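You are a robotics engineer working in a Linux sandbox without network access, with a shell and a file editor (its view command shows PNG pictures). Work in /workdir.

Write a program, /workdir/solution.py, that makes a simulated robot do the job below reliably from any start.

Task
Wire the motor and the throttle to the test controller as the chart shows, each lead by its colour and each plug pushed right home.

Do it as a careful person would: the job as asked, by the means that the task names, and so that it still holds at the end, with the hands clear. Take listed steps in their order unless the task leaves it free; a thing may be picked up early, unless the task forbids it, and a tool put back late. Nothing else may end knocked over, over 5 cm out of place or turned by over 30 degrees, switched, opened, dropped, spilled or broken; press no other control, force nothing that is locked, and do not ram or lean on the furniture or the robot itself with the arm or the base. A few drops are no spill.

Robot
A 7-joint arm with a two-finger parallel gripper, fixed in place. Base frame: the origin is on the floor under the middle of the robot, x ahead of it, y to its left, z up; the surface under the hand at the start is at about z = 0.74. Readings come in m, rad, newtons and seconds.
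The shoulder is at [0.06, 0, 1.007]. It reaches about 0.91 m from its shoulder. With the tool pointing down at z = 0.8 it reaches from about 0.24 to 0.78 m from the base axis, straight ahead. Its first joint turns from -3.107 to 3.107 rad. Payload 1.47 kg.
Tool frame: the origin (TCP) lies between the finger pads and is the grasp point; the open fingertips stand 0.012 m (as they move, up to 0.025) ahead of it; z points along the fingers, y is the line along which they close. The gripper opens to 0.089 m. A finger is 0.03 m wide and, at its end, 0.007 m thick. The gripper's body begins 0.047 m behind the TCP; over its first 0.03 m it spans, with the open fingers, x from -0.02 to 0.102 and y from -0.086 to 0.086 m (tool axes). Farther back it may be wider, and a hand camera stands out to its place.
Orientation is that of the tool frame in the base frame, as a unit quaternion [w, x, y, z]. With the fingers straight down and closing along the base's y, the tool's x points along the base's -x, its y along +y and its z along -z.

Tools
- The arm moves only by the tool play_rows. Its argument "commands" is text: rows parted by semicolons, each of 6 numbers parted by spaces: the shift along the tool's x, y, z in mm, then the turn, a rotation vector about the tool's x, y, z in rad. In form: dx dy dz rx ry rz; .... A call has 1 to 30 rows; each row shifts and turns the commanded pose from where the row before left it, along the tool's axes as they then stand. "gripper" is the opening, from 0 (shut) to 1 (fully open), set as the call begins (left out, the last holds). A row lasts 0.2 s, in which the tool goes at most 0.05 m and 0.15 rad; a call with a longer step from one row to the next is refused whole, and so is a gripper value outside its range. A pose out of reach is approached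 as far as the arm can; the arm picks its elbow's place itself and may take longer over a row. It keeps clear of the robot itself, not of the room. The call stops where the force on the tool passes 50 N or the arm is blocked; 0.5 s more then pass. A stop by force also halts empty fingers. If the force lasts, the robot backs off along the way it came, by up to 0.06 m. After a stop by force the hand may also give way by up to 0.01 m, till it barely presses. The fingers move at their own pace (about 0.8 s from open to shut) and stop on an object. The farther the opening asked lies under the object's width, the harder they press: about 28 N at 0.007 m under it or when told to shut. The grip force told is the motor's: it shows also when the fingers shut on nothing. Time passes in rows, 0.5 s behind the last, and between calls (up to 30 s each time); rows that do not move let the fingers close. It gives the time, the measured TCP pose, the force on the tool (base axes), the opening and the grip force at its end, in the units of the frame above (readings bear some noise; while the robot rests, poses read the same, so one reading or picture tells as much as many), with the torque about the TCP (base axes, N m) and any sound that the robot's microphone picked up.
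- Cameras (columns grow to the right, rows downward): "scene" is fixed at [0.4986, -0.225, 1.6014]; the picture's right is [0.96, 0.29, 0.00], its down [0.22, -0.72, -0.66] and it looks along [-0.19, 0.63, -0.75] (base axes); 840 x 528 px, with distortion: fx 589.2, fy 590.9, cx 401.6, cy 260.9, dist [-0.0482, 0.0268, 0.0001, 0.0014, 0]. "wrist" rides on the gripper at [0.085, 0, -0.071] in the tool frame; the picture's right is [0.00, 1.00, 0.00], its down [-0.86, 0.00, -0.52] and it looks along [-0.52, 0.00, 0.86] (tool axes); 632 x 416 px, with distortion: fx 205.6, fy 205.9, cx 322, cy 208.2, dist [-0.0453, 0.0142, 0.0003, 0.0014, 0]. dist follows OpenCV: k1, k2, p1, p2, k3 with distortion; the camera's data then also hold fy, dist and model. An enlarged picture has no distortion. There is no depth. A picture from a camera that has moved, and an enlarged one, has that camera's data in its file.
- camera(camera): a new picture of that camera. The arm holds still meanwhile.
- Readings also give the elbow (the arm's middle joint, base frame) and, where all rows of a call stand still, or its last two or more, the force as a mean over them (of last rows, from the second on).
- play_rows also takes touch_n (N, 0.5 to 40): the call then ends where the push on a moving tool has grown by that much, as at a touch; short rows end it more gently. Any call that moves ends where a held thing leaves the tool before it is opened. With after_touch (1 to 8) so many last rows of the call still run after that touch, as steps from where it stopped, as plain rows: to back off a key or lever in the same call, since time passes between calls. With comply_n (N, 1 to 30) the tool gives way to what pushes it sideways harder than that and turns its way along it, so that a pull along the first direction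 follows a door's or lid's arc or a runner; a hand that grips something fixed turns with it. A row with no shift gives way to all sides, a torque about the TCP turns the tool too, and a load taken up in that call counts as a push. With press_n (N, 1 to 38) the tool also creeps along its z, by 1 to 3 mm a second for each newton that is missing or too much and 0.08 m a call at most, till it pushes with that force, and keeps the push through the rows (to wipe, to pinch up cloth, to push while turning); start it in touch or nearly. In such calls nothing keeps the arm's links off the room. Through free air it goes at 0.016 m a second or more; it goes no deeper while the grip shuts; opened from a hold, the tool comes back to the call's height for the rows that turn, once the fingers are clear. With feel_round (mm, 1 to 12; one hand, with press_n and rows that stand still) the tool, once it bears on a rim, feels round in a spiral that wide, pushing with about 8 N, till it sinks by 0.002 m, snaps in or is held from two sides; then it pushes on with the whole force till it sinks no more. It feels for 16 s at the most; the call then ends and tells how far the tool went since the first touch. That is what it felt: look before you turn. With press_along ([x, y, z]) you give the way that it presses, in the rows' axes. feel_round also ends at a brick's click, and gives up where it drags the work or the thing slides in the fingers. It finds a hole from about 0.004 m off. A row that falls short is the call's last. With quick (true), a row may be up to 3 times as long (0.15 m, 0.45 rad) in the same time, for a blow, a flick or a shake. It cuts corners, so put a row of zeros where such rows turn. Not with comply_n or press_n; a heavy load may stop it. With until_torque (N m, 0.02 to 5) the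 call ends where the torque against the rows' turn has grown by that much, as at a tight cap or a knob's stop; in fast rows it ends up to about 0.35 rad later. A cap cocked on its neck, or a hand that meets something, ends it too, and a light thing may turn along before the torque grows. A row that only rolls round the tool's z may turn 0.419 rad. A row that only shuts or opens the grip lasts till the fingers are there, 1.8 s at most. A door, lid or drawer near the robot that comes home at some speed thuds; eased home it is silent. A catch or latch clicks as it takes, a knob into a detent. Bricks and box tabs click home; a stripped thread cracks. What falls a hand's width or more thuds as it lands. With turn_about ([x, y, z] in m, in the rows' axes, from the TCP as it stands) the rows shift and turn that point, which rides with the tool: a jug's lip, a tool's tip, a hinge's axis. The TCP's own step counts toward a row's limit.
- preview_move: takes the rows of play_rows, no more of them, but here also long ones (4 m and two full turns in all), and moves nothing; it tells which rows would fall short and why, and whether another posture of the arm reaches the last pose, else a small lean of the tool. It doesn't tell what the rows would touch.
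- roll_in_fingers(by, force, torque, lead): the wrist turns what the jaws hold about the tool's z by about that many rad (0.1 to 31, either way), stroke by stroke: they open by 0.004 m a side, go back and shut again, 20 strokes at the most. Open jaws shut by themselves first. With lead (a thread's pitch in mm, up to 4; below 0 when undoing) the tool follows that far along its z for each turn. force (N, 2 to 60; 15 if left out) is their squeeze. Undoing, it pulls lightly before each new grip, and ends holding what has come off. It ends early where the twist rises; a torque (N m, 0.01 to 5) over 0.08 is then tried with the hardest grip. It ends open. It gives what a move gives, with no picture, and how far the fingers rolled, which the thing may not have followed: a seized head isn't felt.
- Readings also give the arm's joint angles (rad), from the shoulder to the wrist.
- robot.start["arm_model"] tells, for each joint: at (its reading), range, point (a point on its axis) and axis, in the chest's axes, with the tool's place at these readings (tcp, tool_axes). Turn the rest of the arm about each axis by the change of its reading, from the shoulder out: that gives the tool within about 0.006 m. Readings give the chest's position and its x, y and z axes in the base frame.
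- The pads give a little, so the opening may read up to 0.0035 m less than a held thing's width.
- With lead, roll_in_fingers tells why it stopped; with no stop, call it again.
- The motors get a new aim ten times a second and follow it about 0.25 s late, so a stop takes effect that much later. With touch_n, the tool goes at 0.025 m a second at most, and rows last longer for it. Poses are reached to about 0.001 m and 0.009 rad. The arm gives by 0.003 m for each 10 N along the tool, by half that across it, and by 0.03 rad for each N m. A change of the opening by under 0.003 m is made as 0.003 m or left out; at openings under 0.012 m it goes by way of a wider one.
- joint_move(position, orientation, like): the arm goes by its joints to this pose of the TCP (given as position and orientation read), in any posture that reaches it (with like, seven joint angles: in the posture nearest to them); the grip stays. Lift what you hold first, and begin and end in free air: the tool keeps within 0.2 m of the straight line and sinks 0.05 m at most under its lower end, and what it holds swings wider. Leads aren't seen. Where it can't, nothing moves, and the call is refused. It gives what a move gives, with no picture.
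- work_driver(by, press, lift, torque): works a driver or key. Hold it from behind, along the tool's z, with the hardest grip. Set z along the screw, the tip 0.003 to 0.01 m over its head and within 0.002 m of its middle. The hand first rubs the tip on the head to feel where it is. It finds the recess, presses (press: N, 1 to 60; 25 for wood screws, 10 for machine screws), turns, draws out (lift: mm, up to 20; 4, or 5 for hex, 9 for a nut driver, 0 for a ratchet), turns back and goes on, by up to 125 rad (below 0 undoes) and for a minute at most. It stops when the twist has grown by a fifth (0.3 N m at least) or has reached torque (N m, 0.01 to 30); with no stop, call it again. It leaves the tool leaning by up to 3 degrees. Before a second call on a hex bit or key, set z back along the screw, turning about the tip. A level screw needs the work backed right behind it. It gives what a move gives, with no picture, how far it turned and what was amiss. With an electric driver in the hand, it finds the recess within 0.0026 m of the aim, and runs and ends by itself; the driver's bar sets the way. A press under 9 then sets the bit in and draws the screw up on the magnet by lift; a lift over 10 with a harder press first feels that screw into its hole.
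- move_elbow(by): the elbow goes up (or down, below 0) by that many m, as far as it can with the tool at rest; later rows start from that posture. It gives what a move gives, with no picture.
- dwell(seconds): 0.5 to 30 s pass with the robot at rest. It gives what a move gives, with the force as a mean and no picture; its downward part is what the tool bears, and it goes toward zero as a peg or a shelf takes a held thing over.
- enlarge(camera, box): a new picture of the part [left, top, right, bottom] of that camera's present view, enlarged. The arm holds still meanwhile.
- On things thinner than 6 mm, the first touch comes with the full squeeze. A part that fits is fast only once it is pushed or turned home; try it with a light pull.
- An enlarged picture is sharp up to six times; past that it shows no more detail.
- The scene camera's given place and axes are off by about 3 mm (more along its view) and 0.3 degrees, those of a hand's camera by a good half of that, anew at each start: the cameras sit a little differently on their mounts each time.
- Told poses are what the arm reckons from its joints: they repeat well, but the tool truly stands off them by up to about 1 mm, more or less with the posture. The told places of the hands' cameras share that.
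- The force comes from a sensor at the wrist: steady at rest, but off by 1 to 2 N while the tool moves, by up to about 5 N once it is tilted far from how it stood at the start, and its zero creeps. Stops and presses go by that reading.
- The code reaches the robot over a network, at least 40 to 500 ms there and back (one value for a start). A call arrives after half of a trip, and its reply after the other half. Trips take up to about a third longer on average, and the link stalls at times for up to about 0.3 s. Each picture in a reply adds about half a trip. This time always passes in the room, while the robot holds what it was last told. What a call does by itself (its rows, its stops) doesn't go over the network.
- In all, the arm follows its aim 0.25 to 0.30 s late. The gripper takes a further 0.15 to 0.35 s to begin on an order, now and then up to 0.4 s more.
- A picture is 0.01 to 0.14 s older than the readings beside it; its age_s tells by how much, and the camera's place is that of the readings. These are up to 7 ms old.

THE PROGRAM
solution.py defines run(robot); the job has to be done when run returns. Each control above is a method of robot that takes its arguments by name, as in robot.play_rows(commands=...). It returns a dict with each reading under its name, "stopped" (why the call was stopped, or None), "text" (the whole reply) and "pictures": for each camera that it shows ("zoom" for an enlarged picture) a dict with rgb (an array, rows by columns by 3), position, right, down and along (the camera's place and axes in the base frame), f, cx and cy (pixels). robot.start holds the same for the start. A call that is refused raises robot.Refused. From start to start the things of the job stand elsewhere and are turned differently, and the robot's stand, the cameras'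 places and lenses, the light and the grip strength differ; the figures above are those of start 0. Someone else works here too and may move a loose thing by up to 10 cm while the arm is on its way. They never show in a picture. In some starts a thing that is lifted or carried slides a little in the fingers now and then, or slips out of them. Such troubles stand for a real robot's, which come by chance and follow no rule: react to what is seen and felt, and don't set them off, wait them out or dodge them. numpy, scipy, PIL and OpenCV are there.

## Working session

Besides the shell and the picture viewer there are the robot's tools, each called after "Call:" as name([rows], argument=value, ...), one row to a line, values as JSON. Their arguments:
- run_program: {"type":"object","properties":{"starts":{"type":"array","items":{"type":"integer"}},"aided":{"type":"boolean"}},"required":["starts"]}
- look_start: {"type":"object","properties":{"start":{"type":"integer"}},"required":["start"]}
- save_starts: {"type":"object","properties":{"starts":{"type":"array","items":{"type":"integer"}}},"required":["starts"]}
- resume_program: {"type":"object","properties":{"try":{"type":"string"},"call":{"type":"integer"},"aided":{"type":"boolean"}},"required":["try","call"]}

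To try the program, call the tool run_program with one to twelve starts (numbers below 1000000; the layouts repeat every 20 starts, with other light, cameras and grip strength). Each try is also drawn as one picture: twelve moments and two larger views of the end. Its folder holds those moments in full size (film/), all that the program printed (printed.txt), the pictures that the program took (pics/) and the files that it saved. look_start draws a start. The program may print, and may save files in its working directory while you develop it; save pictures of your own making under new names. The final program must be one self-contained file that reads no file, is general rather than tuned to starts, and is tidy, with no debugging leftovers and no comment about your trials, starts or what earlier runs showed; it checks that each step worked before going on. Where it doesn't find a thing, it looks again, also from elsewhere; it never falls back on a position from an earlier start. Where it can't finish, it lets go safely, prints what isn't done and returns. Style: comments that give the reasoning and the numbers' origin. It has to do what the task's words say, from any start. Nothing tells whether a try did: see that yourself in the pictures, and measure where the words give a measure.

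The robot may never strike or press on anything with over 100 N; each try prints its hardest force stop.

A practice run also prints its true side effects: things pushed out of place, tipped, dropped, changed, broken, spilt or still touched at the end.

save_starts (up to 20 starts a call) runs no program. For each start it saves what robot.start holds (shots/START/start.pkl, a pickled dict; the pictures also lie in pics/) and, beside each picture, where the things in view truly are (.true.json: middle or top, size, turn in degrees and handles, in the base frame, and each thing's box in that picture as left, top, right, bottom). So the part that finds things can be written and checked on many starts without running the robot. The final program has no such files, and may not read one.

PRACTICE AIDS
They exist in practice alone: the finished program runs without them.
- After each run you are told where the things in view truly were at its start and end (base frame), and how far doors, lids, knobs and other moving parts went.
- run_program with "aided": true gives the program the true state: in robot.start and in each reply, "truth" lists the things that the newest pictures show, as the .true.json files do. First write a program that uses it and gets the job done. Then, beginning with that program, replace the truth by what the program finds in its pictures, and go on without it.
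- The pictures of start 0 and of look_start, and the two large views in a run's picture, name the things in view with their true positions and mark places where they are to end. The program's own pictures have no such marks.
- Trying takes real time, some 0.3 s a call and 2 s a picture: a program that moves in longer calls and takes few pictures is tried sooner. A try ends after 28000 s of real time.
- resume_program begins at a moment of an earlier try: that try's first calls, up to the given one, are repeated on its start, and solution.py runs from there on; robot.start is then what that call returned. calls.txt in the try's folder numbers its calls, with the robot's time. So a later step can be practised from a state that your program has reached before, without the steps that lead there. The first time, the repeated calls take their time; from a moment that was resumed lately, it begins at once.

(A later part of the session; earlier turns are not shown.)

View /workdir/tmp/m.png

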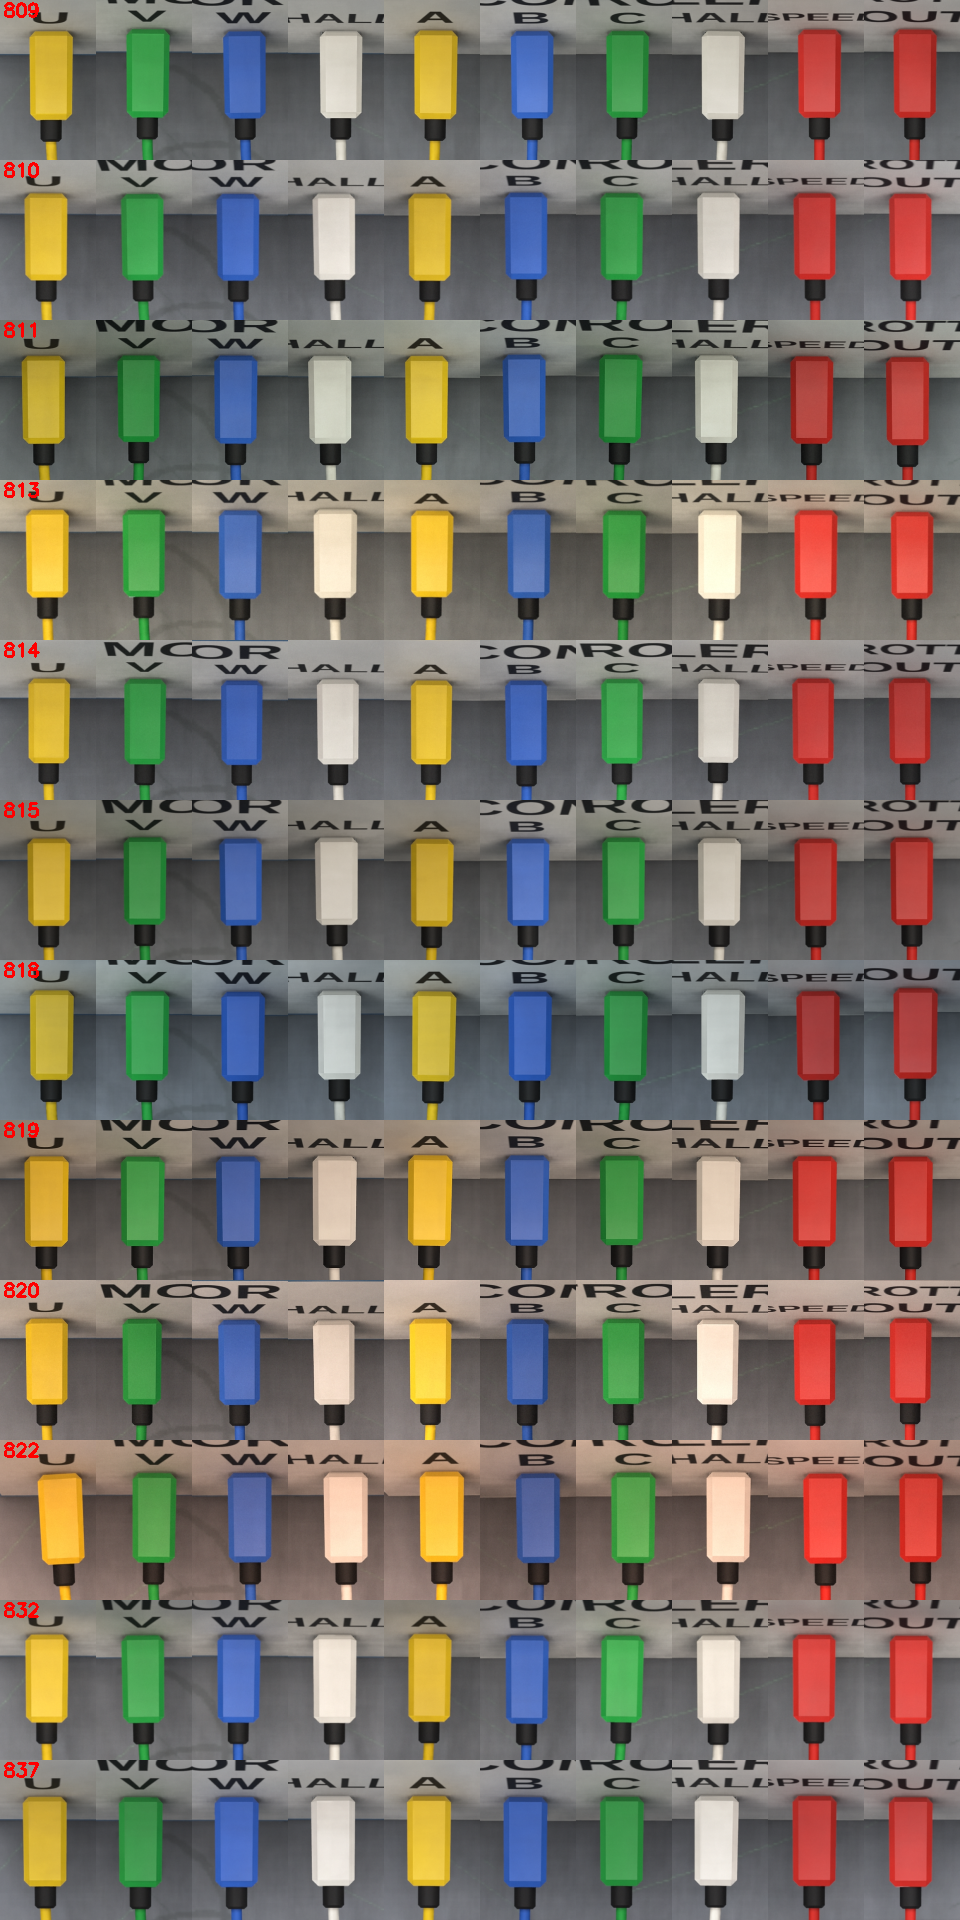

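View /workdir/tmp/m2.png

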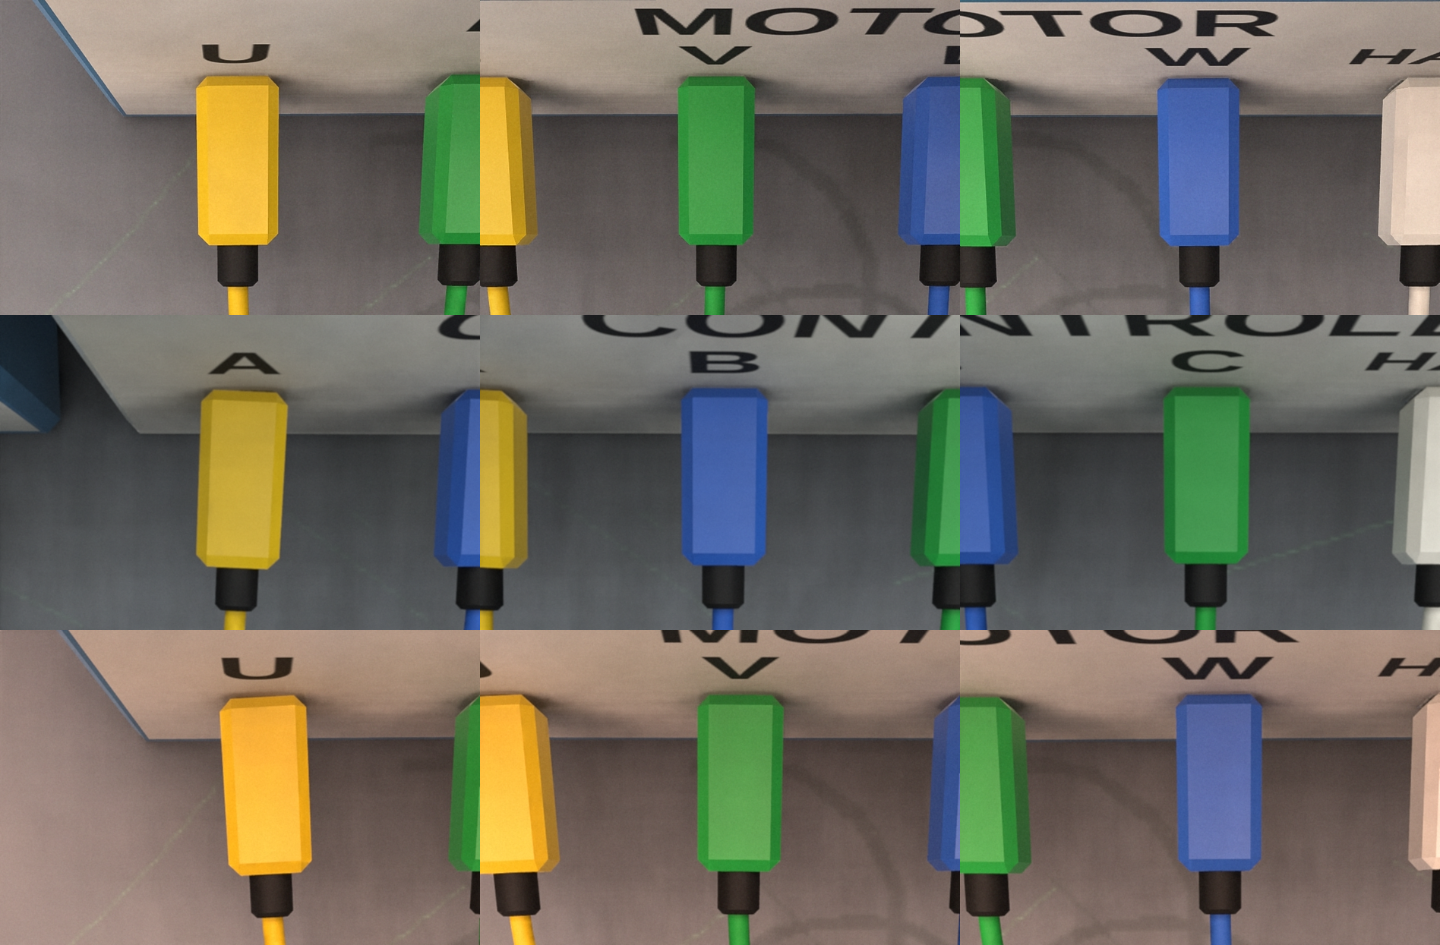

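```bash
cd /workdir; grep -n "^def \|^class \|    def " solution.py | sed -n 1,200p; cat tmp/sheet.py; head -5 runs/042_start822/calls.txt
```

```text
35:def turn(vector):
39:def turn_vector(matrix):
43:def heading(yaw):
47:def wrap(angle):
51:class View:
54:    def __init__(self, picture):
64:    def pixels(self, points):
74:    def rays(self, pixels):
80:    def on_plane(self, pixels, point, normal=UP):
84:    def sample(self, points, image):
88:def sample(image, pixels):
96:class Row:
99:    def __init__(self, origin, yaw):
104:    def base(self, local):
107:    def local(self, points):
110:    def socket(self, name):
114:def dark_spots(view):
127:def find_row(view):
169:class Pose:
172:    def __init__(self, at, yaw, lean):
183:    def of(cls, at, axes):
187:    def shifted(self, by):
190:    def raised_to(self, height):
193:    def toward(self, goal, step=0.035):
201:class Arm:
204:    def __init__(self, robot):
213:    def note(self, reply):
223:    def play(self, rows, **options):
232:    def go(self, *goals, step=0.035, **options):
249:    def swing(self, goal):
261:    def settle(self, goal):
267:    def shift(self, by, **options):
270:    def rest(self, count=1, **options):
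273:    def grip(self, width):
276:    def camera_pose(self, at, yaw, lean):
280:    def picture(self, camera, lens, point, zoom):
289:    def look(self, point=None, zoom=1.0):
296:    def scene(self, point=None, zoom=1.0):
315:def pieces(a, b):
321:def body_edges(half=BODY, chamfer=CHAMFER):
340:def ramp(value, low, high):
344:def colour_maps(ratio, low, high):
360:class Plug:
366:    def __init__(self, colour, at, axes, on_side=False):
371:    def lying(cls, colour, at, yaw):
375:    def yaw(self):
379:    def tail(self):
383:    def points(self, local):
386:    def overlaps(self, other):
391:    def moved(self, change):
395:    def seen_from(self, at, axes):
398:    def carried_by(self, at, axes):
401:    def edges(self, eye, with_pin):
427:def across(ends):
433:def edge_profiles(image, ends, normals, offsets):
439:def peaks(strength, offsets):
449:def edge_image(view):
453:def pixels_per_metre(view, point):
457:def search_plug(view, guess, own, turns, shifts, with_pin):
471:    def read(maps, pixels, *index):
493:def refine_plug(view, plug, spread, with_pin):
509:        def misses(trial):
523:def own_colour(view, colour, grey):
535:def fit_plug(view, guess, grey, turns, shifts, spread, with_pin=True):
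549:def lattice(*sides):
558:def fit_held(view, guess, grey):
567:def fit_lying(view, guess, grey):
573:def fit_seated(view, guess, grey):
584:def camera_offset(view, at, axes, width):
606:        def misses(trial):
615:def hole_pixel(view, row, name):
635:def foot_shift(view, row, name):
646:def fit_row(views, row):
654:    def misses(x):
668:def line_ends(mask, middle, frame):
688:def read_chart(view, row, vivid):
739:def corners(*spans):
743:def finger_parts(width):
764:def hand_points(width):
776:def distance_to_things(local, seated=()):
790:def hand_room(row, pose, width, seated=()):
796:def in_reach(pose):
804:def within_reach(pose):
820:def paint(mask, view, points):
829:class Sight:
832:    def __init__(self, view, row, arm, seated):
861:    def others(self, colour):
864:    def read(self, image, points):
867:    def plugs(self, colour):
887:    def cover(self, plug):
893:    def match(self, colour, middle, own, body):
921:class Survey:
926:    def __init__(self, row):
935:    def add(self, sight, colours):
950:    def read(self, image, points):
953:    def others(self, colour):
956:    def gap(self, points, colours):
962:    def cord(self, plug, length, leeway=0.003):
983:    def finger_room(self, colour, point, yaw):
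1001:class Trouble(Exception):
1005:def grasp_pose(plug, yaw, lean):
1012:def holding(held, at, yaw):
1019:class Bench:
1022:    def __init__(self, robot):
1030:    def room(self, pose, width=GRIP_OPENING):
1033:    def fits(self, pose, width=GRIP_OPENING):
1036:    def move(self, *poses, **options):
1044:    def rise(self, height):
1063:    def travel(self, goal, width):
1086:    def station(self, s, n, h, lean, width=OPEN):
1091:    def glimpse(self, place, yaw):
1100:    def find_boxes(self):
1123:    def calibrate(self):
1136:    def measure_sockets(self):
1154:    def read_wiring(self):
1170:    def sight(self, point, zoom):
1178:    def survey(self, wanted, least):
1200:def cord_line(first, second):
1211:def cord_grasp(point, yaw, lean):
1217:class Planner(Bench):
1220:    def __init__(self, robot):
1227:    def free_sockets(self, colour):
1230:    def loops(self):
1233:    def plug_in(self, socket, colour):
1236:    def plug_on_bench(self, colour, at, yaw):
1239:    def towed(self, plug, point, length):
1247:    def left_behind(self, step, lane):
1256:    def lanes(self, step):
1262:        def worth(lane):
1269:    def home(self, held, socket, gap=0.0):
1272:    def turn_needed(self, plug, socket):
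1281:    def direct_grasp(self, plug, socket):
1297:    def any_grasp(self, plug, socket):
1303:    def is_awkward(self, colour, at, part="plug"):
1308:    def hidden_plug(self, colour):
1320:    def open_steps(self):
1334:    def next_step(self):
1341:        def place(socket, colour, moved):
1348:        def buried(plug, socket, colour, moved):
1363:        def going_first(socket):
1372:        def best(done):
1389:    def far_end(self, step):
1394:    def merit(self, plug, step):
1410:    def plan_lay_down(self, held, step):
1425:    def holds(self, step):
1444:    def can_pull_to(self, step, point, length):
1451:    def prospect(self, plug, step):
1467:    def plan_drag(self, step):
1506:class Job(Planner):
1509:    def __init__(self, robot):
1519:    def look_closely(self, grasp, point):
1528:    def measure_lying(self, plug, grasp):
1541:    def descend(self, pose, width):
1551:    def note_held(self, plug):
1560:    def take(self, plug, grasp, crowded):
1584:    def carry(self, *poses):
1594:    def measure_held(self):
1612:    def way_to(self, goal, lanes):
1616:        def in_lane(pose, n):
1620:        def clear(pose):
1634:    def let_go(self, height=0.09):
1654:    def zero_force(self):
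1659:    def push(self, line, gap):
1688:    def draw_out(self, socket):
1695:    def plug_home(self, socket, line):
1708:    def insert(self, step):
1729:    def plug_at(self, socket, colour):
1738:    def take_seated(self, plug, socket):
1747:    def push_again(self, plug, socket):
1754:    def confirm(self, socket):
1779:    def lay_down(self, step):
1789:    def drag(self, colour, point, grasp, shift):
1814:    def work_on(self, step):
1840:    def all_home(self):
1857:    def prepare(self):
1863:    def wire(self):
1891:def run(robot):
# sheet.py RUN START FROM TO COLS SCALE : montage of a try's saved pictures by picture number
import sys,glob,cv2,numpy as np
run,st,a,b,cols,sc=sys.argv[1],sys.argv[2],int(sys.argv[3]),int(sys.argv[4]),int(sys.argv[5]),float(sys.argv[6])
num=lambda f:int(f.split('/')[-1].split('_')[0])
ims=[]
for f in sorted(glob.glob(f'runs/{run}_start{st}/pics/*.png'),key=num):
    if a<=num(f)<=b:
        im=cv2.resize(cv2.imread(f),(int(632*sc),int(416*sc)),interpolation=cv2.INTER_AREA); cv2.putText(im,str(num(f)),(4,16),0,.55,(0,255,255),2); ims.append(im)
while len(ims)%cols: ims.append(ims[0]*0)
cv2.imwrite('tmp/m.png',np.vstack([np.hstack(ims[i:i+cols]) for i in range(0,len(ims),cols)])); print(len(ims))
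1 3.8 s joint_move
2 5.4 s play_rows
3 6.3 s play_rows
4 7.1 s play_rows
5 7.2 s enlarge
```

```bash
cd /workdir; ls src; cat tmp/foot2.py
```

```text
a_core.py
b_fit.py
c_sockets.py
d_chart.py
e_room.py
f_sight.py
g_job.py
h_plan.py
i_work.py
z_log.py
import sys; sys.path.insert(0,'tmp')
from gaps import *
import pickle,collections
R=pickle.load(open('tmp/foot.pkl','rb'))
def foot(view,row,socket):
    s=S.SOCKETS[socket]
    ends=view.pixels(row.base([[[s+a,0,0],[s+a+0.004,0,0]] for a in np.r_[-0.036:-0.012:0.004,0.012:0.036:0.004]]))
    normals=S.across(ends); normals*=np.sign(normals[:,1:]); scale=S.pixels_per_metre(view,row.base([s,0,0]))
    offs=np.arange(-0.004*scale,0.004*scale,0.5)
    prof=S.edge_profiles(S.edge_image(view).mean(2),ends,normals,offs)
    sh,h=S.peaks(-np.gradient(prof,axis=1),offs)
    return sh,h
T=collections.defaultdict(dict)
for st,f,name,row,gap,sup,last in R:
    row=S.Row(*row); v=view(f); sh,h=foot(v,row,name); k=S.pixels_per_metre(v,row.socket(name))
    m=np.median(sh); T[st].setdefault(name,[]).append((gap*1000,m/k*1000,np.median(abs(sh-m))/k*1000,np.median(h)))
pickle.dump(dict(T),open('tmp/foot2.pkl','wb'))
for st,D in T.items():
    print(st,'raw ',' '.join('%5.2f'%(D[n][-1][0]-D[n][0][0]) for n in S.SOCKETS),'| rel',' '.join('%5.2f'%(D[n][-1][0]-D[n][-1][1]-D[n][0][0]+D[n][0][1]) for n in S.SOCKETS))
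print()
for st,D in T.items():
    a=np.array([D[n][-1][0]-D[n][-1][1] for n in S.SOCKETS]); print(st,'abs',' '.join('%5.2f'%x for x in a-np.median(a)),'med %.2f mad %.2f h %.3f'%(np.median(a),max(e[2] for n in D for e in D[n]),min(e[3] for n in D for e in D[n])))
```

```bash
cd /workdir; sed -n 1500,1903p solution.py
```

```text
PUSH_N = 42          # plugs need up to about 35 N, and the robot stops by itself at 50 N
# Where the pin is aimed, right of and above the socket as seen. It finds the hole from about 1.5 mm off.
AIMS = [(0, 0), (0, 0.001), (0, -0.001), (0.0015, 0), (-0.0015, 0)]
WAITING_GAP = 0.032  # a plug waits this far from its seat, where the camera sees its pin against the bench


class Job(Planner):
    """Plugs the leads in."""

    def __init__(self, robot):
        super().__init__(robot)
        self.held = None
        # For each socket whose plug has been seen to be home: how far the plug then stood out.
        self.confirmed = {}
        # Sockets whose plug has to be drawn by its cord before it is taken again.
        self.to_drag = set()

    # ---- Taking and carrying a plug ----

    def look_closely(self, grasp, point):
        """A sight from straight above a point, with the hand drawn back from its grasp so as not to hide it."""
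        pose = grasp.shifted(UP * 0.055 - heading(grasp.yaw) * 0.035)
        while self.room(pose) < 0.004:
            pose = pose.shifted(UP * 0.01)
        self.travel(pose, GRIP_OPENING)
        self.arm.rest()
        return self.sight(point, 3)

    def measure_lying(self, plug, grasp):
        """The plug as it lies now (somebody may have moved it), and whether a cord lies where the fingers go."""
        sight = self.look_closely(grasp, plug.at)
        near = [found for found in sight.plugs(plug.colour) if np.linalg.norm(found.at - plug.at) < 0.02]
        if not near:
            raise Trouble("the %s plug isn't where it was seen" % plug.colour)
        fit = fit_lying(sight.view, near[0], sight.grey)
        best = fit if fit.support > 0.55 else near[0]
        plug = self.plug_on_bench(plug.colour, best.at, best.yaw)
        plug.under = sight.cover(best)
        beside = plug.points(corners(np.arange(-0.028, 0.017, 0.002), np.arange(-0.021, 0.022, 0.002), (-0.005,)))
        return plug, (sight.read(sight.others(plug.colour), beside) > 0.5).sum() > 4

    def descend(self, pose, width):
        """Down to a pose, feeling the last 18 mm; returns how far above it the fingers were stopped."""
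        arm = self.arm
        self.travel(pose.shifted(UP * 0.018), width)
        arm.settle(pose.shifted(UP * 0.018))
        self.among_leads = True
        if arm.go(pose, step=0.003, touch_n=2.5):
            arm.shift(UP * 0.0007)
        return arm.at[2] - pose.at[2]

    def note_held(self, plug):
        """Once the fingers have shut on a plug, the pads have centred it and squared it to themselves."""
        arm = self.arm
        if not 0.011 < arm.width < 0.016:
            raise Trouble("the fingers didn't close on the %s plug alone" % plug.colour)
        facing = 0 if np.cos(plug.yaw - arm.pose.yaw) > 0 else np.pi
        self.held = Plug(plug.colour, (plug.at - arm.at) @ arm.axes * [1, 0, 1],
                         arm.axes.T @ turn(UP * (arm.pose.yaw + facing)))

    def take(self, plug, grasp, crowded):
        """Grips and lifts a plug. Beside a cord the fingertips stay 4.3 mm up, so that they close above it."""
        arm, over_cord = self.arm, grasp.shifted(UP * 0.004)
        self.awkward.append((plug.colour, "plug", plug.at))
        self.descend(over_cord if crowded else grasp, GRIP_OPENING)
        if arm.at[2] > grasp.at[2] + 0.007:
            raise Trouble("something lies beside the %s plug" % plug.colour)
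        arm.grip(0)
        if arm.width > 0.016 and arm.at[2] < grasp.at[2] + 0.003:
            arm.grip(GRIP_OPENING)
            arm.go(over_cord)
            arm.grip(0)
        self.note_held(plug)
        marked = self.awkward.pop()
        self.carry(arm.pose.shifted(UP * (CARRY_H - BODY[2])))
        # A cord that has come between the fingers above the plug would be carried off with it. It hides a sixth.
        if self.measure_held()[0] < 0.87:
            self.awkward.append(marked)
            raise Trouble("a cord lies over the %s plug" % plug.colour)
        # A round pin goes in however it is rolled, the white blade only flat. Drawn by its cord, it may roll back.
        if plug.colour == "white" and self.held.on_side:
            self.awkward.append(marked)
            raise Trouble("the white plug lies on its side")

    def carry(self, *poses):
        """Moves the held plug, and stops before a snagged cord could pull another plug out."""
        arm = self.arm
        arm.go(*poses, step=0.01, touch_n=SNAG_N)
        if arm.width < 0.011:
            colour, self.held = self.held.colour, None
            raise Trouble("the %s plug slipped out of the fingers" % colour)
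        if np.linalg.norm(arm.at - poses[-1].at) > 0.005:
            raise Trouble("the %s lead couldn't be carried on" % self.held.colour)

    def measure_held(self):
        """Finds how the plug sits between the pads; returns the shares of its top and its pin that no cord hides."""
        arm = self.arm
        guess = self.held.carried_by(arm.at, arm.axes)
        view = arm.look(guess.points([0.004, 0, 0]), 4.5)
        fit = fit_held(view, guess, self.grey)
        if fit.support < 0.45 or fit.filled < 0.5:
            raise Trouble("the %s plug doesn't show clearly in the fingers" % guess.colour)
        self.held = fit.seen_from(arm.at, arm.axes)
        top = fit.points(corners(np.linspace(-0.012, 0.012, 13), np.linspace(-0.0045, 0.0045, 6), (BODY[2],)))
        pin = fit.points(corners(BODY[0] + np.arange(0.002, PIN[fit.colour] - 0.0019, 0.0005), (-0.001, 0, 0.001),
                                 (PIN_HALF[fit.colour][1] * (fit.colour == "white"),)))
        maps = {name: own_colour(view, name, self.grey) for name in TINT}
        on_top, on_pin = ({name: np.nan_to_num(view.sample(points, maps[name])).mean() for name in maps}
                          for points in (top, pin))
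        # Between the fingers a white plug is in deep shadow, so like a pin it is judged by the lack of colour.
        return on_top.get(fit.colour, 1 - sum(on_top.values())), 1 - sum(on_pin.values())

    def way_to(self, goal, lanes):
        """Level corners of a way for the held plug: out to a lane along the row, turning there, and in again."""
        start, outline = self.arm.pose, self.held.points(corners((-0.023, 0.029), (-0.008, 0.008), (-0.007,)))

        def in_lane(pose, n):
            here = self.row.local(pose.at + pose.axes @ self.held.at)[1]
            return pose.shifted(self.row.normal * min(0.0, n - here))

        def clear(pose):
            plug_room = distance_to_things(self.row.local(pose.at + outline @ pose.axes.T), self.seated).min()
            return min(self.room(pose, 0.015), plug_room - 0.002) if in_reach(pose) else -1.0

        ways = [[in_lane(start, n), in_lane(goal, n), goal] for n in lanes]
        rooms = []
        for way in ways:
            rooms.append(min(clear(pose) for a, b in zip([start] + way, way) for pose in a.toward(b, 0.01)))
            if rooms[-1] > min(0.004, clear(start) - 0.0005, clear(goal) - 0.0005):
                return way
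        if max(rooms) < -0.002:
            raise Trouble("there is no free way for the %s plug" % self.held.colour)
        return ways[int(np.argmax(rooms))]

    def let_go(self, height=0.09):
        """Lowers a held plug until it touches, opens the fingers a little and rises straight out of the leads."""
        arm = self.arm
        if self.held is not None and arm.width > 0.011:
            now = self.held.carried_by(arm.at, arm.axes)
            s, n, h = self.row.local(now.at)
            back = max(0.0, n + 0.10) if abs(s) < 0.33 and h > 0.02 else 0.0
            low = arm.pose.shifted(UP * (BODY[2] + 0.002 - h) - self.row.normal * back)
            while self.room(low) < 0 and low.at[2] < arm.at[2]:
                low = low.shifted(UP * 0.004)
            if back > 0.002:
                arm.shift(-self.row.normal * back, step=0.01, touch_n=SNAG_N)
            arm.shift(UP * (low.at[2] - arm.at[2]), step=0.005, touch_n=3)
        self.held = None
        if arm.width < GRIP_OPENING - 0.004:
            arm.grip(GRIP_OPENING if arm.width > 0.008 else CORD_OPENING)
        self.rise(height)

    # ---- Plugging in ----

    def zero_force(self):
        """The sensor's zero creeps and shifts as the hand turns, so it is taken just before each push."""
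        self.arm.rest(2)
        self.free_force = self.arm.force

    def push(self, line, gap):
        """Pushes the held plug, `gap` short of its seat, along the sockets' axis; returns whether it went home.

        The arm gives unequally in different directions, so a plain push would cock the plug and jam it. Instead the
        push grows by some newtons at a time, and each step also takes out the side force that the last one left.
        Until the first touch, the steps keep the hand on the line through the point `line`.
        """
        arm, row = self.arm, self.row
        start, ordered, arm.sounds = arm.at, np.zeros(3), ""
        touched, last_steps = False, 0
        for _ in range(40):
            force, went = (arm.force - self.free_force) @ row.axes, (arm.at - start) @ row.normal
            astray, snapped = (line - arm.at) @ row.axes, "snap" in arm.sounds
            touched |= np.linalg.norm(force) > 2.0
            last_steps += (snapped and -force[1] > 20) or -force[1] > PUSH_N - 4
            # A pin on the hole's rim stops within 2 mm, one in the hole not before 5 mm; a cocked plug leads astray.
            on_rim = -force[1] > 14 and gap - went > PIN[self.held.colour] - 0.0035
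            jammed = on_rim or np.hypot(*astray[::2]) > 0.0035
            if last_steps > 2 - snapped or jammed or went > gap + 0.006 or arm.width < 0.011:
                break
            step = GIVE * force if touched else 0.7 * astray
            step[1] = GIVE * min(7, PUSH_N + force[1]) if touched else 0.0015
            ordered += row.axes @ step
            if arm.play([np.r_[row.axes @ step @ arm.axes * 1000, 0, 0, 0]]):
                return "snap" in arm.sounds
        # Taking back what the arm has given leaves it without force, and the plug where it is.
        arm.play([np.r_[0.9 * (arm.at - start - ordered) @ arm.axes * 1000, 0, 0, 0]])
        return snapped or (went > gap and not jammed)

    def draw_out(self, socket):
        """Takes the held plug straight back from its socket and up to where it waits."""
        arm, normal = self.arm, self.row.normal
        self.seated.pop(socket, None)
        arm.shift(normal * ((self.home(self.held, socket, WAITING_GAP).at - arm.at) @ normal), step=0.004)
        self.carry(arm.pose.shifted(UP * (CARRY_H - SOCKET_H)))

    def plug_home(self, socket, line):
        """Pushes the held plug home and lets go of it or, if it won't go, draws it out again; returns which."""
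        arm, normal = self.arm, self.row.normal
        if self.push(line, (self.home(self.held, socket).at - arm.at) @ normal):
            self.seated[socket], self.held = self.held.colour, None
            arm.grip(GRIP_OPENING)
            # The push may have brought the fingertips up to the panel.
            arm.shift(-normal * 0.003)
            self.rise(0.09)
            return True
        self.draw_out(socket)
        return False

    def insert(self, step):
        """Carries the held plug to its socket and plugs it in."""
        row, socket, colour = self.row, step.socket, self.held.colour
        waiting = self.home(self.held, socket, WAITING_GAP).shifted(UP * (CARRY_H - SOCKET_H))
        self.carry(*self.way_to(waiting, self.lanes(step)))
        for right, up in AIMS:
            # A cord across the pin would be pinched against the panel. It hides a fifth of the pin or more.
            if self.measure_held()[1] < 0.85:
                self.to_drag.add(socket)
                raise Trouble("a cord lies across the %s pin" % colour)
            if not self.fits(self.home(self.held, socket, 0.003)):
                raise Trouble("the %s plug has slid in the fingers" % colour)
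            before = self.home(self.held, socket, PIN[colour] + 0.0045).shifted(row.axes @ [right, 0, up])
            self.carry(before.shifted(-row.normal * 0.005), before)
            self.zero_force()
            if self.plug_home(socket, before.at):
                return
        # Taken again as it is, the plug would miss in the same way.
        self.to_drag.add(socket)
        raise Trouble("the %s plug doesn't go into %s" % (colour, socket))

    def plug_at(self, socket, colour):
        """Looks straight down on a socket; returns its plug or None, and how far that stands out by the box's foot."""
        guess = self.plug_in(socket, colour)
        self.station(SOCKETS[socket], -0.035, 0.19, 20, width=GRIP_OPENING)
        view = self.arm.look(guess.at, 5)
        fit = fit_seated(view, guess, self.grey)
        proud = (guess.at - fit.at) @ self.row.normal - foot_shift(view, self.row, socket)
        return (Plug(colour, fit.at, guess.axes) if fit.support > 0.55 and fit.filled > 0.5 else None), proud

    def take_seated(self, plug, socket):
        """Grips a plug that sits in its socket."""
        grasp = self.direct_grasp(plug, socket)
        if grasp is None or self.descend(grasp, GRIP_OPENING) > 0.004:
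            raise Trouble("something is in the way beside the plug in %s" % socket)
        self.zero_force()
        self.arm.grip(0)
        self.note_held(plug)

    def push_again(self, plug, socket):
        """Pushes home a plug that stands out of its socket, if need be from the start."""
        self.take_seated(plug, socket)
        if not self.plug_home(socket, self.arm.at):
            self.measure_held()
            self.insert(Step(plug, socket, None))

    def confirm(self, socket):
        """Looks at the plug in a socket, and pushes it again unless it sits flush.

        The look is good to about 0.7 mm. A plug that has been pushed a second time gets the benefit of the doubt.
        One that still stands out after a third push has something behind it, and is taken out again.
        """
        colour = self.seated[socket]
        for pushes in range(3):
            plug, proud = self.plug_at(socket, colour)
            if plug is None:
                del self.seated[socket]
                break
            if (self.plug_in(socket, colour).at - plug.at) @ self.row.normal < (0.0013 if pushes else 0.0009):
                self.confirmed[socket] = proud
                return
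            if pushes < 2:
                self.push_again(plug, socket)
            else:
                self.to_drag.add(socket)
                self.take_seated(plug, socket)
                self.draw_out(socket)
        raise Trouble("the %s plug isn't home in %s" % (colour, socket))

    # ---- Clearing an awkward plug ----

    def lay_down(self, step):
        """Lays the held plug where it can be taken better, pointing toward the boxes as far as may be."""
        pose = self.plan_lay_down(self.held, step)
        if pose is None:
            self.to_drag.add(step.socket)
            raise Trouble("there is no free place for the %s plug" % self.held.colour)
        self.carry(*self.way_to(pose.shifted(UP * (CARRY_H - BODY[2])), (0.2, -0.09, -0.12, -0.15, -0.18)))
        self.arm.go(pose, step=0.005, touch_n=3)
        self.let_go()

    def drag(self, colour, point, grasp, shift):
        """Pinches the cord and draws it over the bench, and the plug behind it."""
        arm = self.arm
        self.awkward.append((colour, "cord", point))
        sight = self.look_closely(grasp, point)
        side, offsets = grasp.axes[:, 1], np.arange(-0.012, 0.0121, 0.0005)
        strip = point + offsets[:, None, None] * side + np.linspace(-0.008, 0.008, 9)[:, None] * heading(grasp.yaw)
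        profile = ndimage.gaussian_filter1d(sight.read(sight.own[colour], strip).mean(1), 2)
        if profile.max() < 0.4:
            raise Trouble("the %s cord isn't where it was seen" % colour)
        offset = offsets[profile.argmax()]
        if sight.read(sight.others(colour), strip[abs(offsets - offset) < 0.005]).mean(1).max() > 0.6:
            raise Trouble("another cord runs along the %s one" % colour)
        grasp = grasp.shifted(side * offset)
        self.descend(grasp.shifted(-UP * 0.002), CORD_OPENING)
        arm.grip(0)
        if not 0.002 < arm.width < 0.0055:
            raise Trouble("the fingers didn't close on the %s cord alone" % colour)
        start = arm.pose.shifted(UP * 0.016)
        arm.go(start, start.shifted(shift), step=0.01, touch_n=SNAG_N)
        arm.shift(-UP * 0.010, step=0.005, touch_n=3)
        self.let_go()

    # ---- The whole job ----

    def work_on(self, step):
        """Plugs one end of a lead in or, if that can't be done as it lies, shifts it."""
        plug, socket, colour = step.plug, step.socket, step.plug.colour
        grasp = self.direct_grasp(plug, socket) or self.any_grasp(plug, socket)
        if grasp and not self.is_awkward(colour, plug.at) and socket not in self.to_drag:
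            plug, crowded = self.measure_lying(plug, grasp)
            step, direct = step._replace(plug=plug), self.direct_grasp(plug, socket)
            grasp = direct or self.any_grasp(plug, socket)
            if grasp and not plug.under:
                self.take(plug, grasp, crowded)
                if not direct or not self.fits(self.home(self.held, socket, 0.002)):
                    return self.lay_down(step)
                self.insert(step)
                return self.confirm(socket)
        # Seen from aloft, a plug that hangs in a socket looks like one that lies at the foot of the box.
        for name in self.free_sockets(colour):
            if np.linalg.norm((self.plug_in(name, colour).at - plug.at)[:2]) < 0.035 and self.plug_at(name, colour)[0]:
                self.seated[name] = colour
                return self.confirm(name)
        self.to_drag.discard(socket)
        pull = self.plan_drag(step)
        if pull is None:
            self.awkward.clear()
            raise Trouble("neither the %s plug nor its cord can be taken" % colour)
        return self.drag(colour, *pull)

    def all_home(self):
        """Looks at each socket once more, since a later cord may have tugged at an earlier plug, and mends the first.

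        Taken against the box's foot, two looks agree to 0.1 mm; a plug that merely droops shows up to 0.4 mm more.
        """
        for socket in SOCKETS:
            if socket in self.confirmed:
                plug, proud = self.plug_at(socket, self.seated[socket])
                if plug and proud < self.confirmed[socket] + 0.0005:
                    continue
                del self.confirmed[socket]
                if plug:
                    self.push_again(plug, socket)
            self.confirm(socket)
            return False
        return True

    def prepare(self):
        self.find_boxes()
        self.calibrate()
        self.measure_sockets()
        self.wiring = self.read_wiring()

    def wire(self):
        """Returns once all ten plugs have been seen to be home."""
        # After each failed round the bench is looked over from one more place, so as not to repeat a misreading.
        misses = 0
        # Ten plugs take ten rounds; the rest are for clearing awkward plugs and for second tries.
        for _ in range(60):
            wanted = {colour: len(self.free_sockets(colour)) for colour in self.wiring if self.free_sockets(colour)}
            socket = None
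            try:
                self.let_go(ALOFT_H)
                if wanted:
                    self.seen = self.survey(wanted, 3 + misses % 4)
                    step = self.next_step()
                    socket = step.socket
                    self.work_on(step)
                elif self.all_home():
                    return
                misses = 0
            except (Trouble, self.arm.robot.Refused) as trouble:
                print("Trying again: %s." % str(trouble)[:80])
                self.failures[socket] += 1
                misses += 1
                # By now each of the four surveys has been tried four times.
                if misses > 15:
                    break
        raise Trouble("too many steps have failed")


def run(robot):
    job = Job(robot)
    try:
        try:
            job.prepare()
            job.wire()
        finally:
            job.let_go(ALOFT_H)
        print("All ten plugs are home.")
    except (Trouble, robot.Refused) as trouble:
        print("Giving up: %s." % trouble)
        missing = [name for name in SOCKETS if name not in job.confirmed]
        print("Sockets not seen to be wired: %s." % (", ".join(missing) or "none"))
```

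```bash
cd /workdir && cat replay.py; cat tmp/gaps.py; cat tmp/foot.py; cat src/z_log.py
```

```text
# replay(run,start,hook): runs the try's own solution.py against its logged replies; hook(ns) may patch it first.
from dev import *
class Refused(Exception): pass
class End(BaseException): pass
def replay(run,start,hook,upto=None):
    L=load(run,start); src=open(folder(run,start)+'/solution.py').read().split('# ---- development logger')[0]
    ns={'say':lambda *a:None,'print':lambda *a:None}; exec(compile(src,'sol','exec'),ns)
    class Rb:
        n=0; k=0
        def __getattr__(s,name):
            def call(**kw):
                s.k+=1
                if s.k>=len(L) or (upto and s.n>=upto): raise End
                nm,kw0,o=L[s.k]; assert nm==name,(s.k,nm,name)
                if isinstance(o,str): raise Refused(o)
                s.n+=1; return o
            return call
    rb=Rb(); rb.start=L[0][2]; rb.Refused=Refused; ns['rb']=rb
    hook(ns)
    try: ns['run'](rb)
    except End: pass
    return ns
def pack(p): return (p.colour,p.at,p.axes,p.support,p.under)
# offline: for each final try, depth of each plug in the last ten close-ups, relative to the try's median
import sys,glob,json,cv2,numpy as np
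sys.path.insert(0,'.')
import importlib.util
sp=importlib.util.spec_from_file_location('S','tmp/final_v1.py'); S=importlib.util.module_from_spec(sp); sp.loader.exec_module(S)
COL=dict(zip(S.SOCKETS,['yellow','green','blue','white','yellow','blue','green','white','red','red']))
def view(f):
    j=json.load(open(f[:-4]+'.json')); j['rgb']=cv2.imread(f)[...,::-1]; return S.View(j)
def nose(v):
    """rows of the body's rear edge (plug/boot boundary) and of the box's foot"""
    im=v.rgb.astype(np.float32); h,w=im.shape[:2]
    dark=(im.max(2)<45)[int(h*.6):, w//2-70:w//2+70]
    u=np.argmax(np.convolve(dark.sum(0),np.ones(30),'same'))+w//2-70
    p=im[:,u-8:u+9].max(2).mean(1); g=np.gradient(p); k=int(h*.6)+np.argmin(g[int(h*.6):int(h*.92)])
    a,b,c=-g[k-1:k+2]; return u,k+0.5*(a-c)/(a-2*b+c)
if __name__=='__main__':
  for d in sorted(glob.glob('runs/03[45]_start*')):
    fs=sorted(glob.glob(d+'/pics/*_zoom.png'),key=lambda f:int(f.split('/')[-1].split('_')[0]))[-10:]
    V=[view(f) for f in fs]; P=np.array([v.on_plane([nose(v)],S.UP*(0.785))[0] for v in V])
    yaw=np.arctan2(*(P[-1]-P[0])[1::-1])+np.pi/2; n=(P@S.heading(yaw))*1000; s=np.array(list(S.SOCKETS.values()))
    from scipy.stats import siegelslopes
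    m,b=siegelslopes(n,s); print(d[-3:],' '.join('%5.2f'%x for x in (m*s+b-n)))
import sys; sys.path.insert(0,'tmp')
from gaps import *
import pickle
from multiprocessing import Pool
def one(d):
    fs=sorted(glob.glob(d+'/pics/*_zoom.png'),key=lambda f:int(f.split('/')[-1].split('_')[0]))
    V=[view(f) for f in fs[-10:]]; P=np.array([v.on_plane([nose(v)],S.UP*(0.785))[0] for v in V])
    yaw=np.arctan2(*(P[-1]-P[0])[1::-1])+np.pi/2; yaw=np.round(yaw/(np.pi/4))*np.pi/4
    row=S.Row([0,0,0.74],yaw); s=np.array(list(S.SOCKETS.values())); L=row.local(P)
    row=S.Row(row.base([np.median(L[:,0]-s),np.median(L[:,1])+0.030,0]),yaw)
    grey=np.median(V[0].rgb[-100:].reshape(-1,3),0).astype(np.float32); out=[]
    for f in fs:
        j=json.load(open(f[:-4]+'.json')); l=row.local(j['position'])
        if not(980<j['f']<1080 and abs(l[2]-.19)<.004 and abs(l[1]+.035)<.008): continue
        name=min(S.SOCKETS,key=lambda k:abs(S.SOCKETS[k]-l[0])); v=view(f)
        g=S.Plug.lying(COL[name],row.socket(name)-row.normal*S.BODY[0],yaw); fit=S.fit_seated(v,g,grey)
        out.append((d[-3:],f,name,(row.origin,row.yaw),(g.at-fit.at)@row.normal,fit.support,f in fs[-10:]))
    return out
if __name__=='__main__':
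    with Pool(8) as p: R=sum(p.map(one,sorted(glob.glob('runs/03[45]_start*'))),[])
    pickle.dump(R,open('tmp/foot.pkl','wb')); print(len(R))

# ---- development logger ----
import pickle as _pk, time as _tm, traceback as _tb
class _Log:
    def __init__(s, r):
        s._r=r; s.start=r.start; s.Refused=r.Refused; s._f=open('out.txt','w'); s._p=open('log.pkl','wb'); s._n=0
        _pk.dump(('start',{},r.start),s._p)
    def __getattr__(s,name):
        fn=getattr(s._r,name)
        def call(**kw):
            t=_tm.time()
            try: o=fn(**kw)
            except s.Refused as e:
                _pk.dump((name,kw,str(e)),s._p); print('REFUSED',name,e,file=s._f,flush=True); raise
            s._n+=1
            _pk.dump((name,kw,o),s._p); s._p.flush()
            k={a:(b if a!='commands' else '%d rows'%(b.count(';')+1)) for a,b in kw.items()}
            if 'position' in o and name not in ('camera','enlarge'):
                known=('time_s','position','orientation','wrist_force','torque','grip_width','grasp_force','joint','elbow','chest')
                extra=' | '.join(l for l in o['text'].split('\n') if not l.startswith(known))
                print('#%d t=%.1f %s p=%s F=%s T=%s w=%.4f g=%s J=%s %s (%.1fs)'%(s._n,o['time_s'],k,o['position'],o['wrist_force'],o['torque'],o['grip_width'],o['grasp_force'],[round(j,2) for j in o['joint angles']],extra,_tm.time()-t),file=s._f,flush=True)
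            else: print('#%d %s %s %s'%(s._n,name,k,o['text'][:200] if name=='preview_move' else ''),file=s._f,flush=True)
            return o
        return call
_run=run
def run(robot):
    global say
    L=_Log(robot)
    def say(*a): print('   >',*a,file=L._f,flush=True)
    try: _run(L)
    except Exception: print(_tb.format_exc()); print(_tb.format_exc(),file=L._f,flush=True)
```

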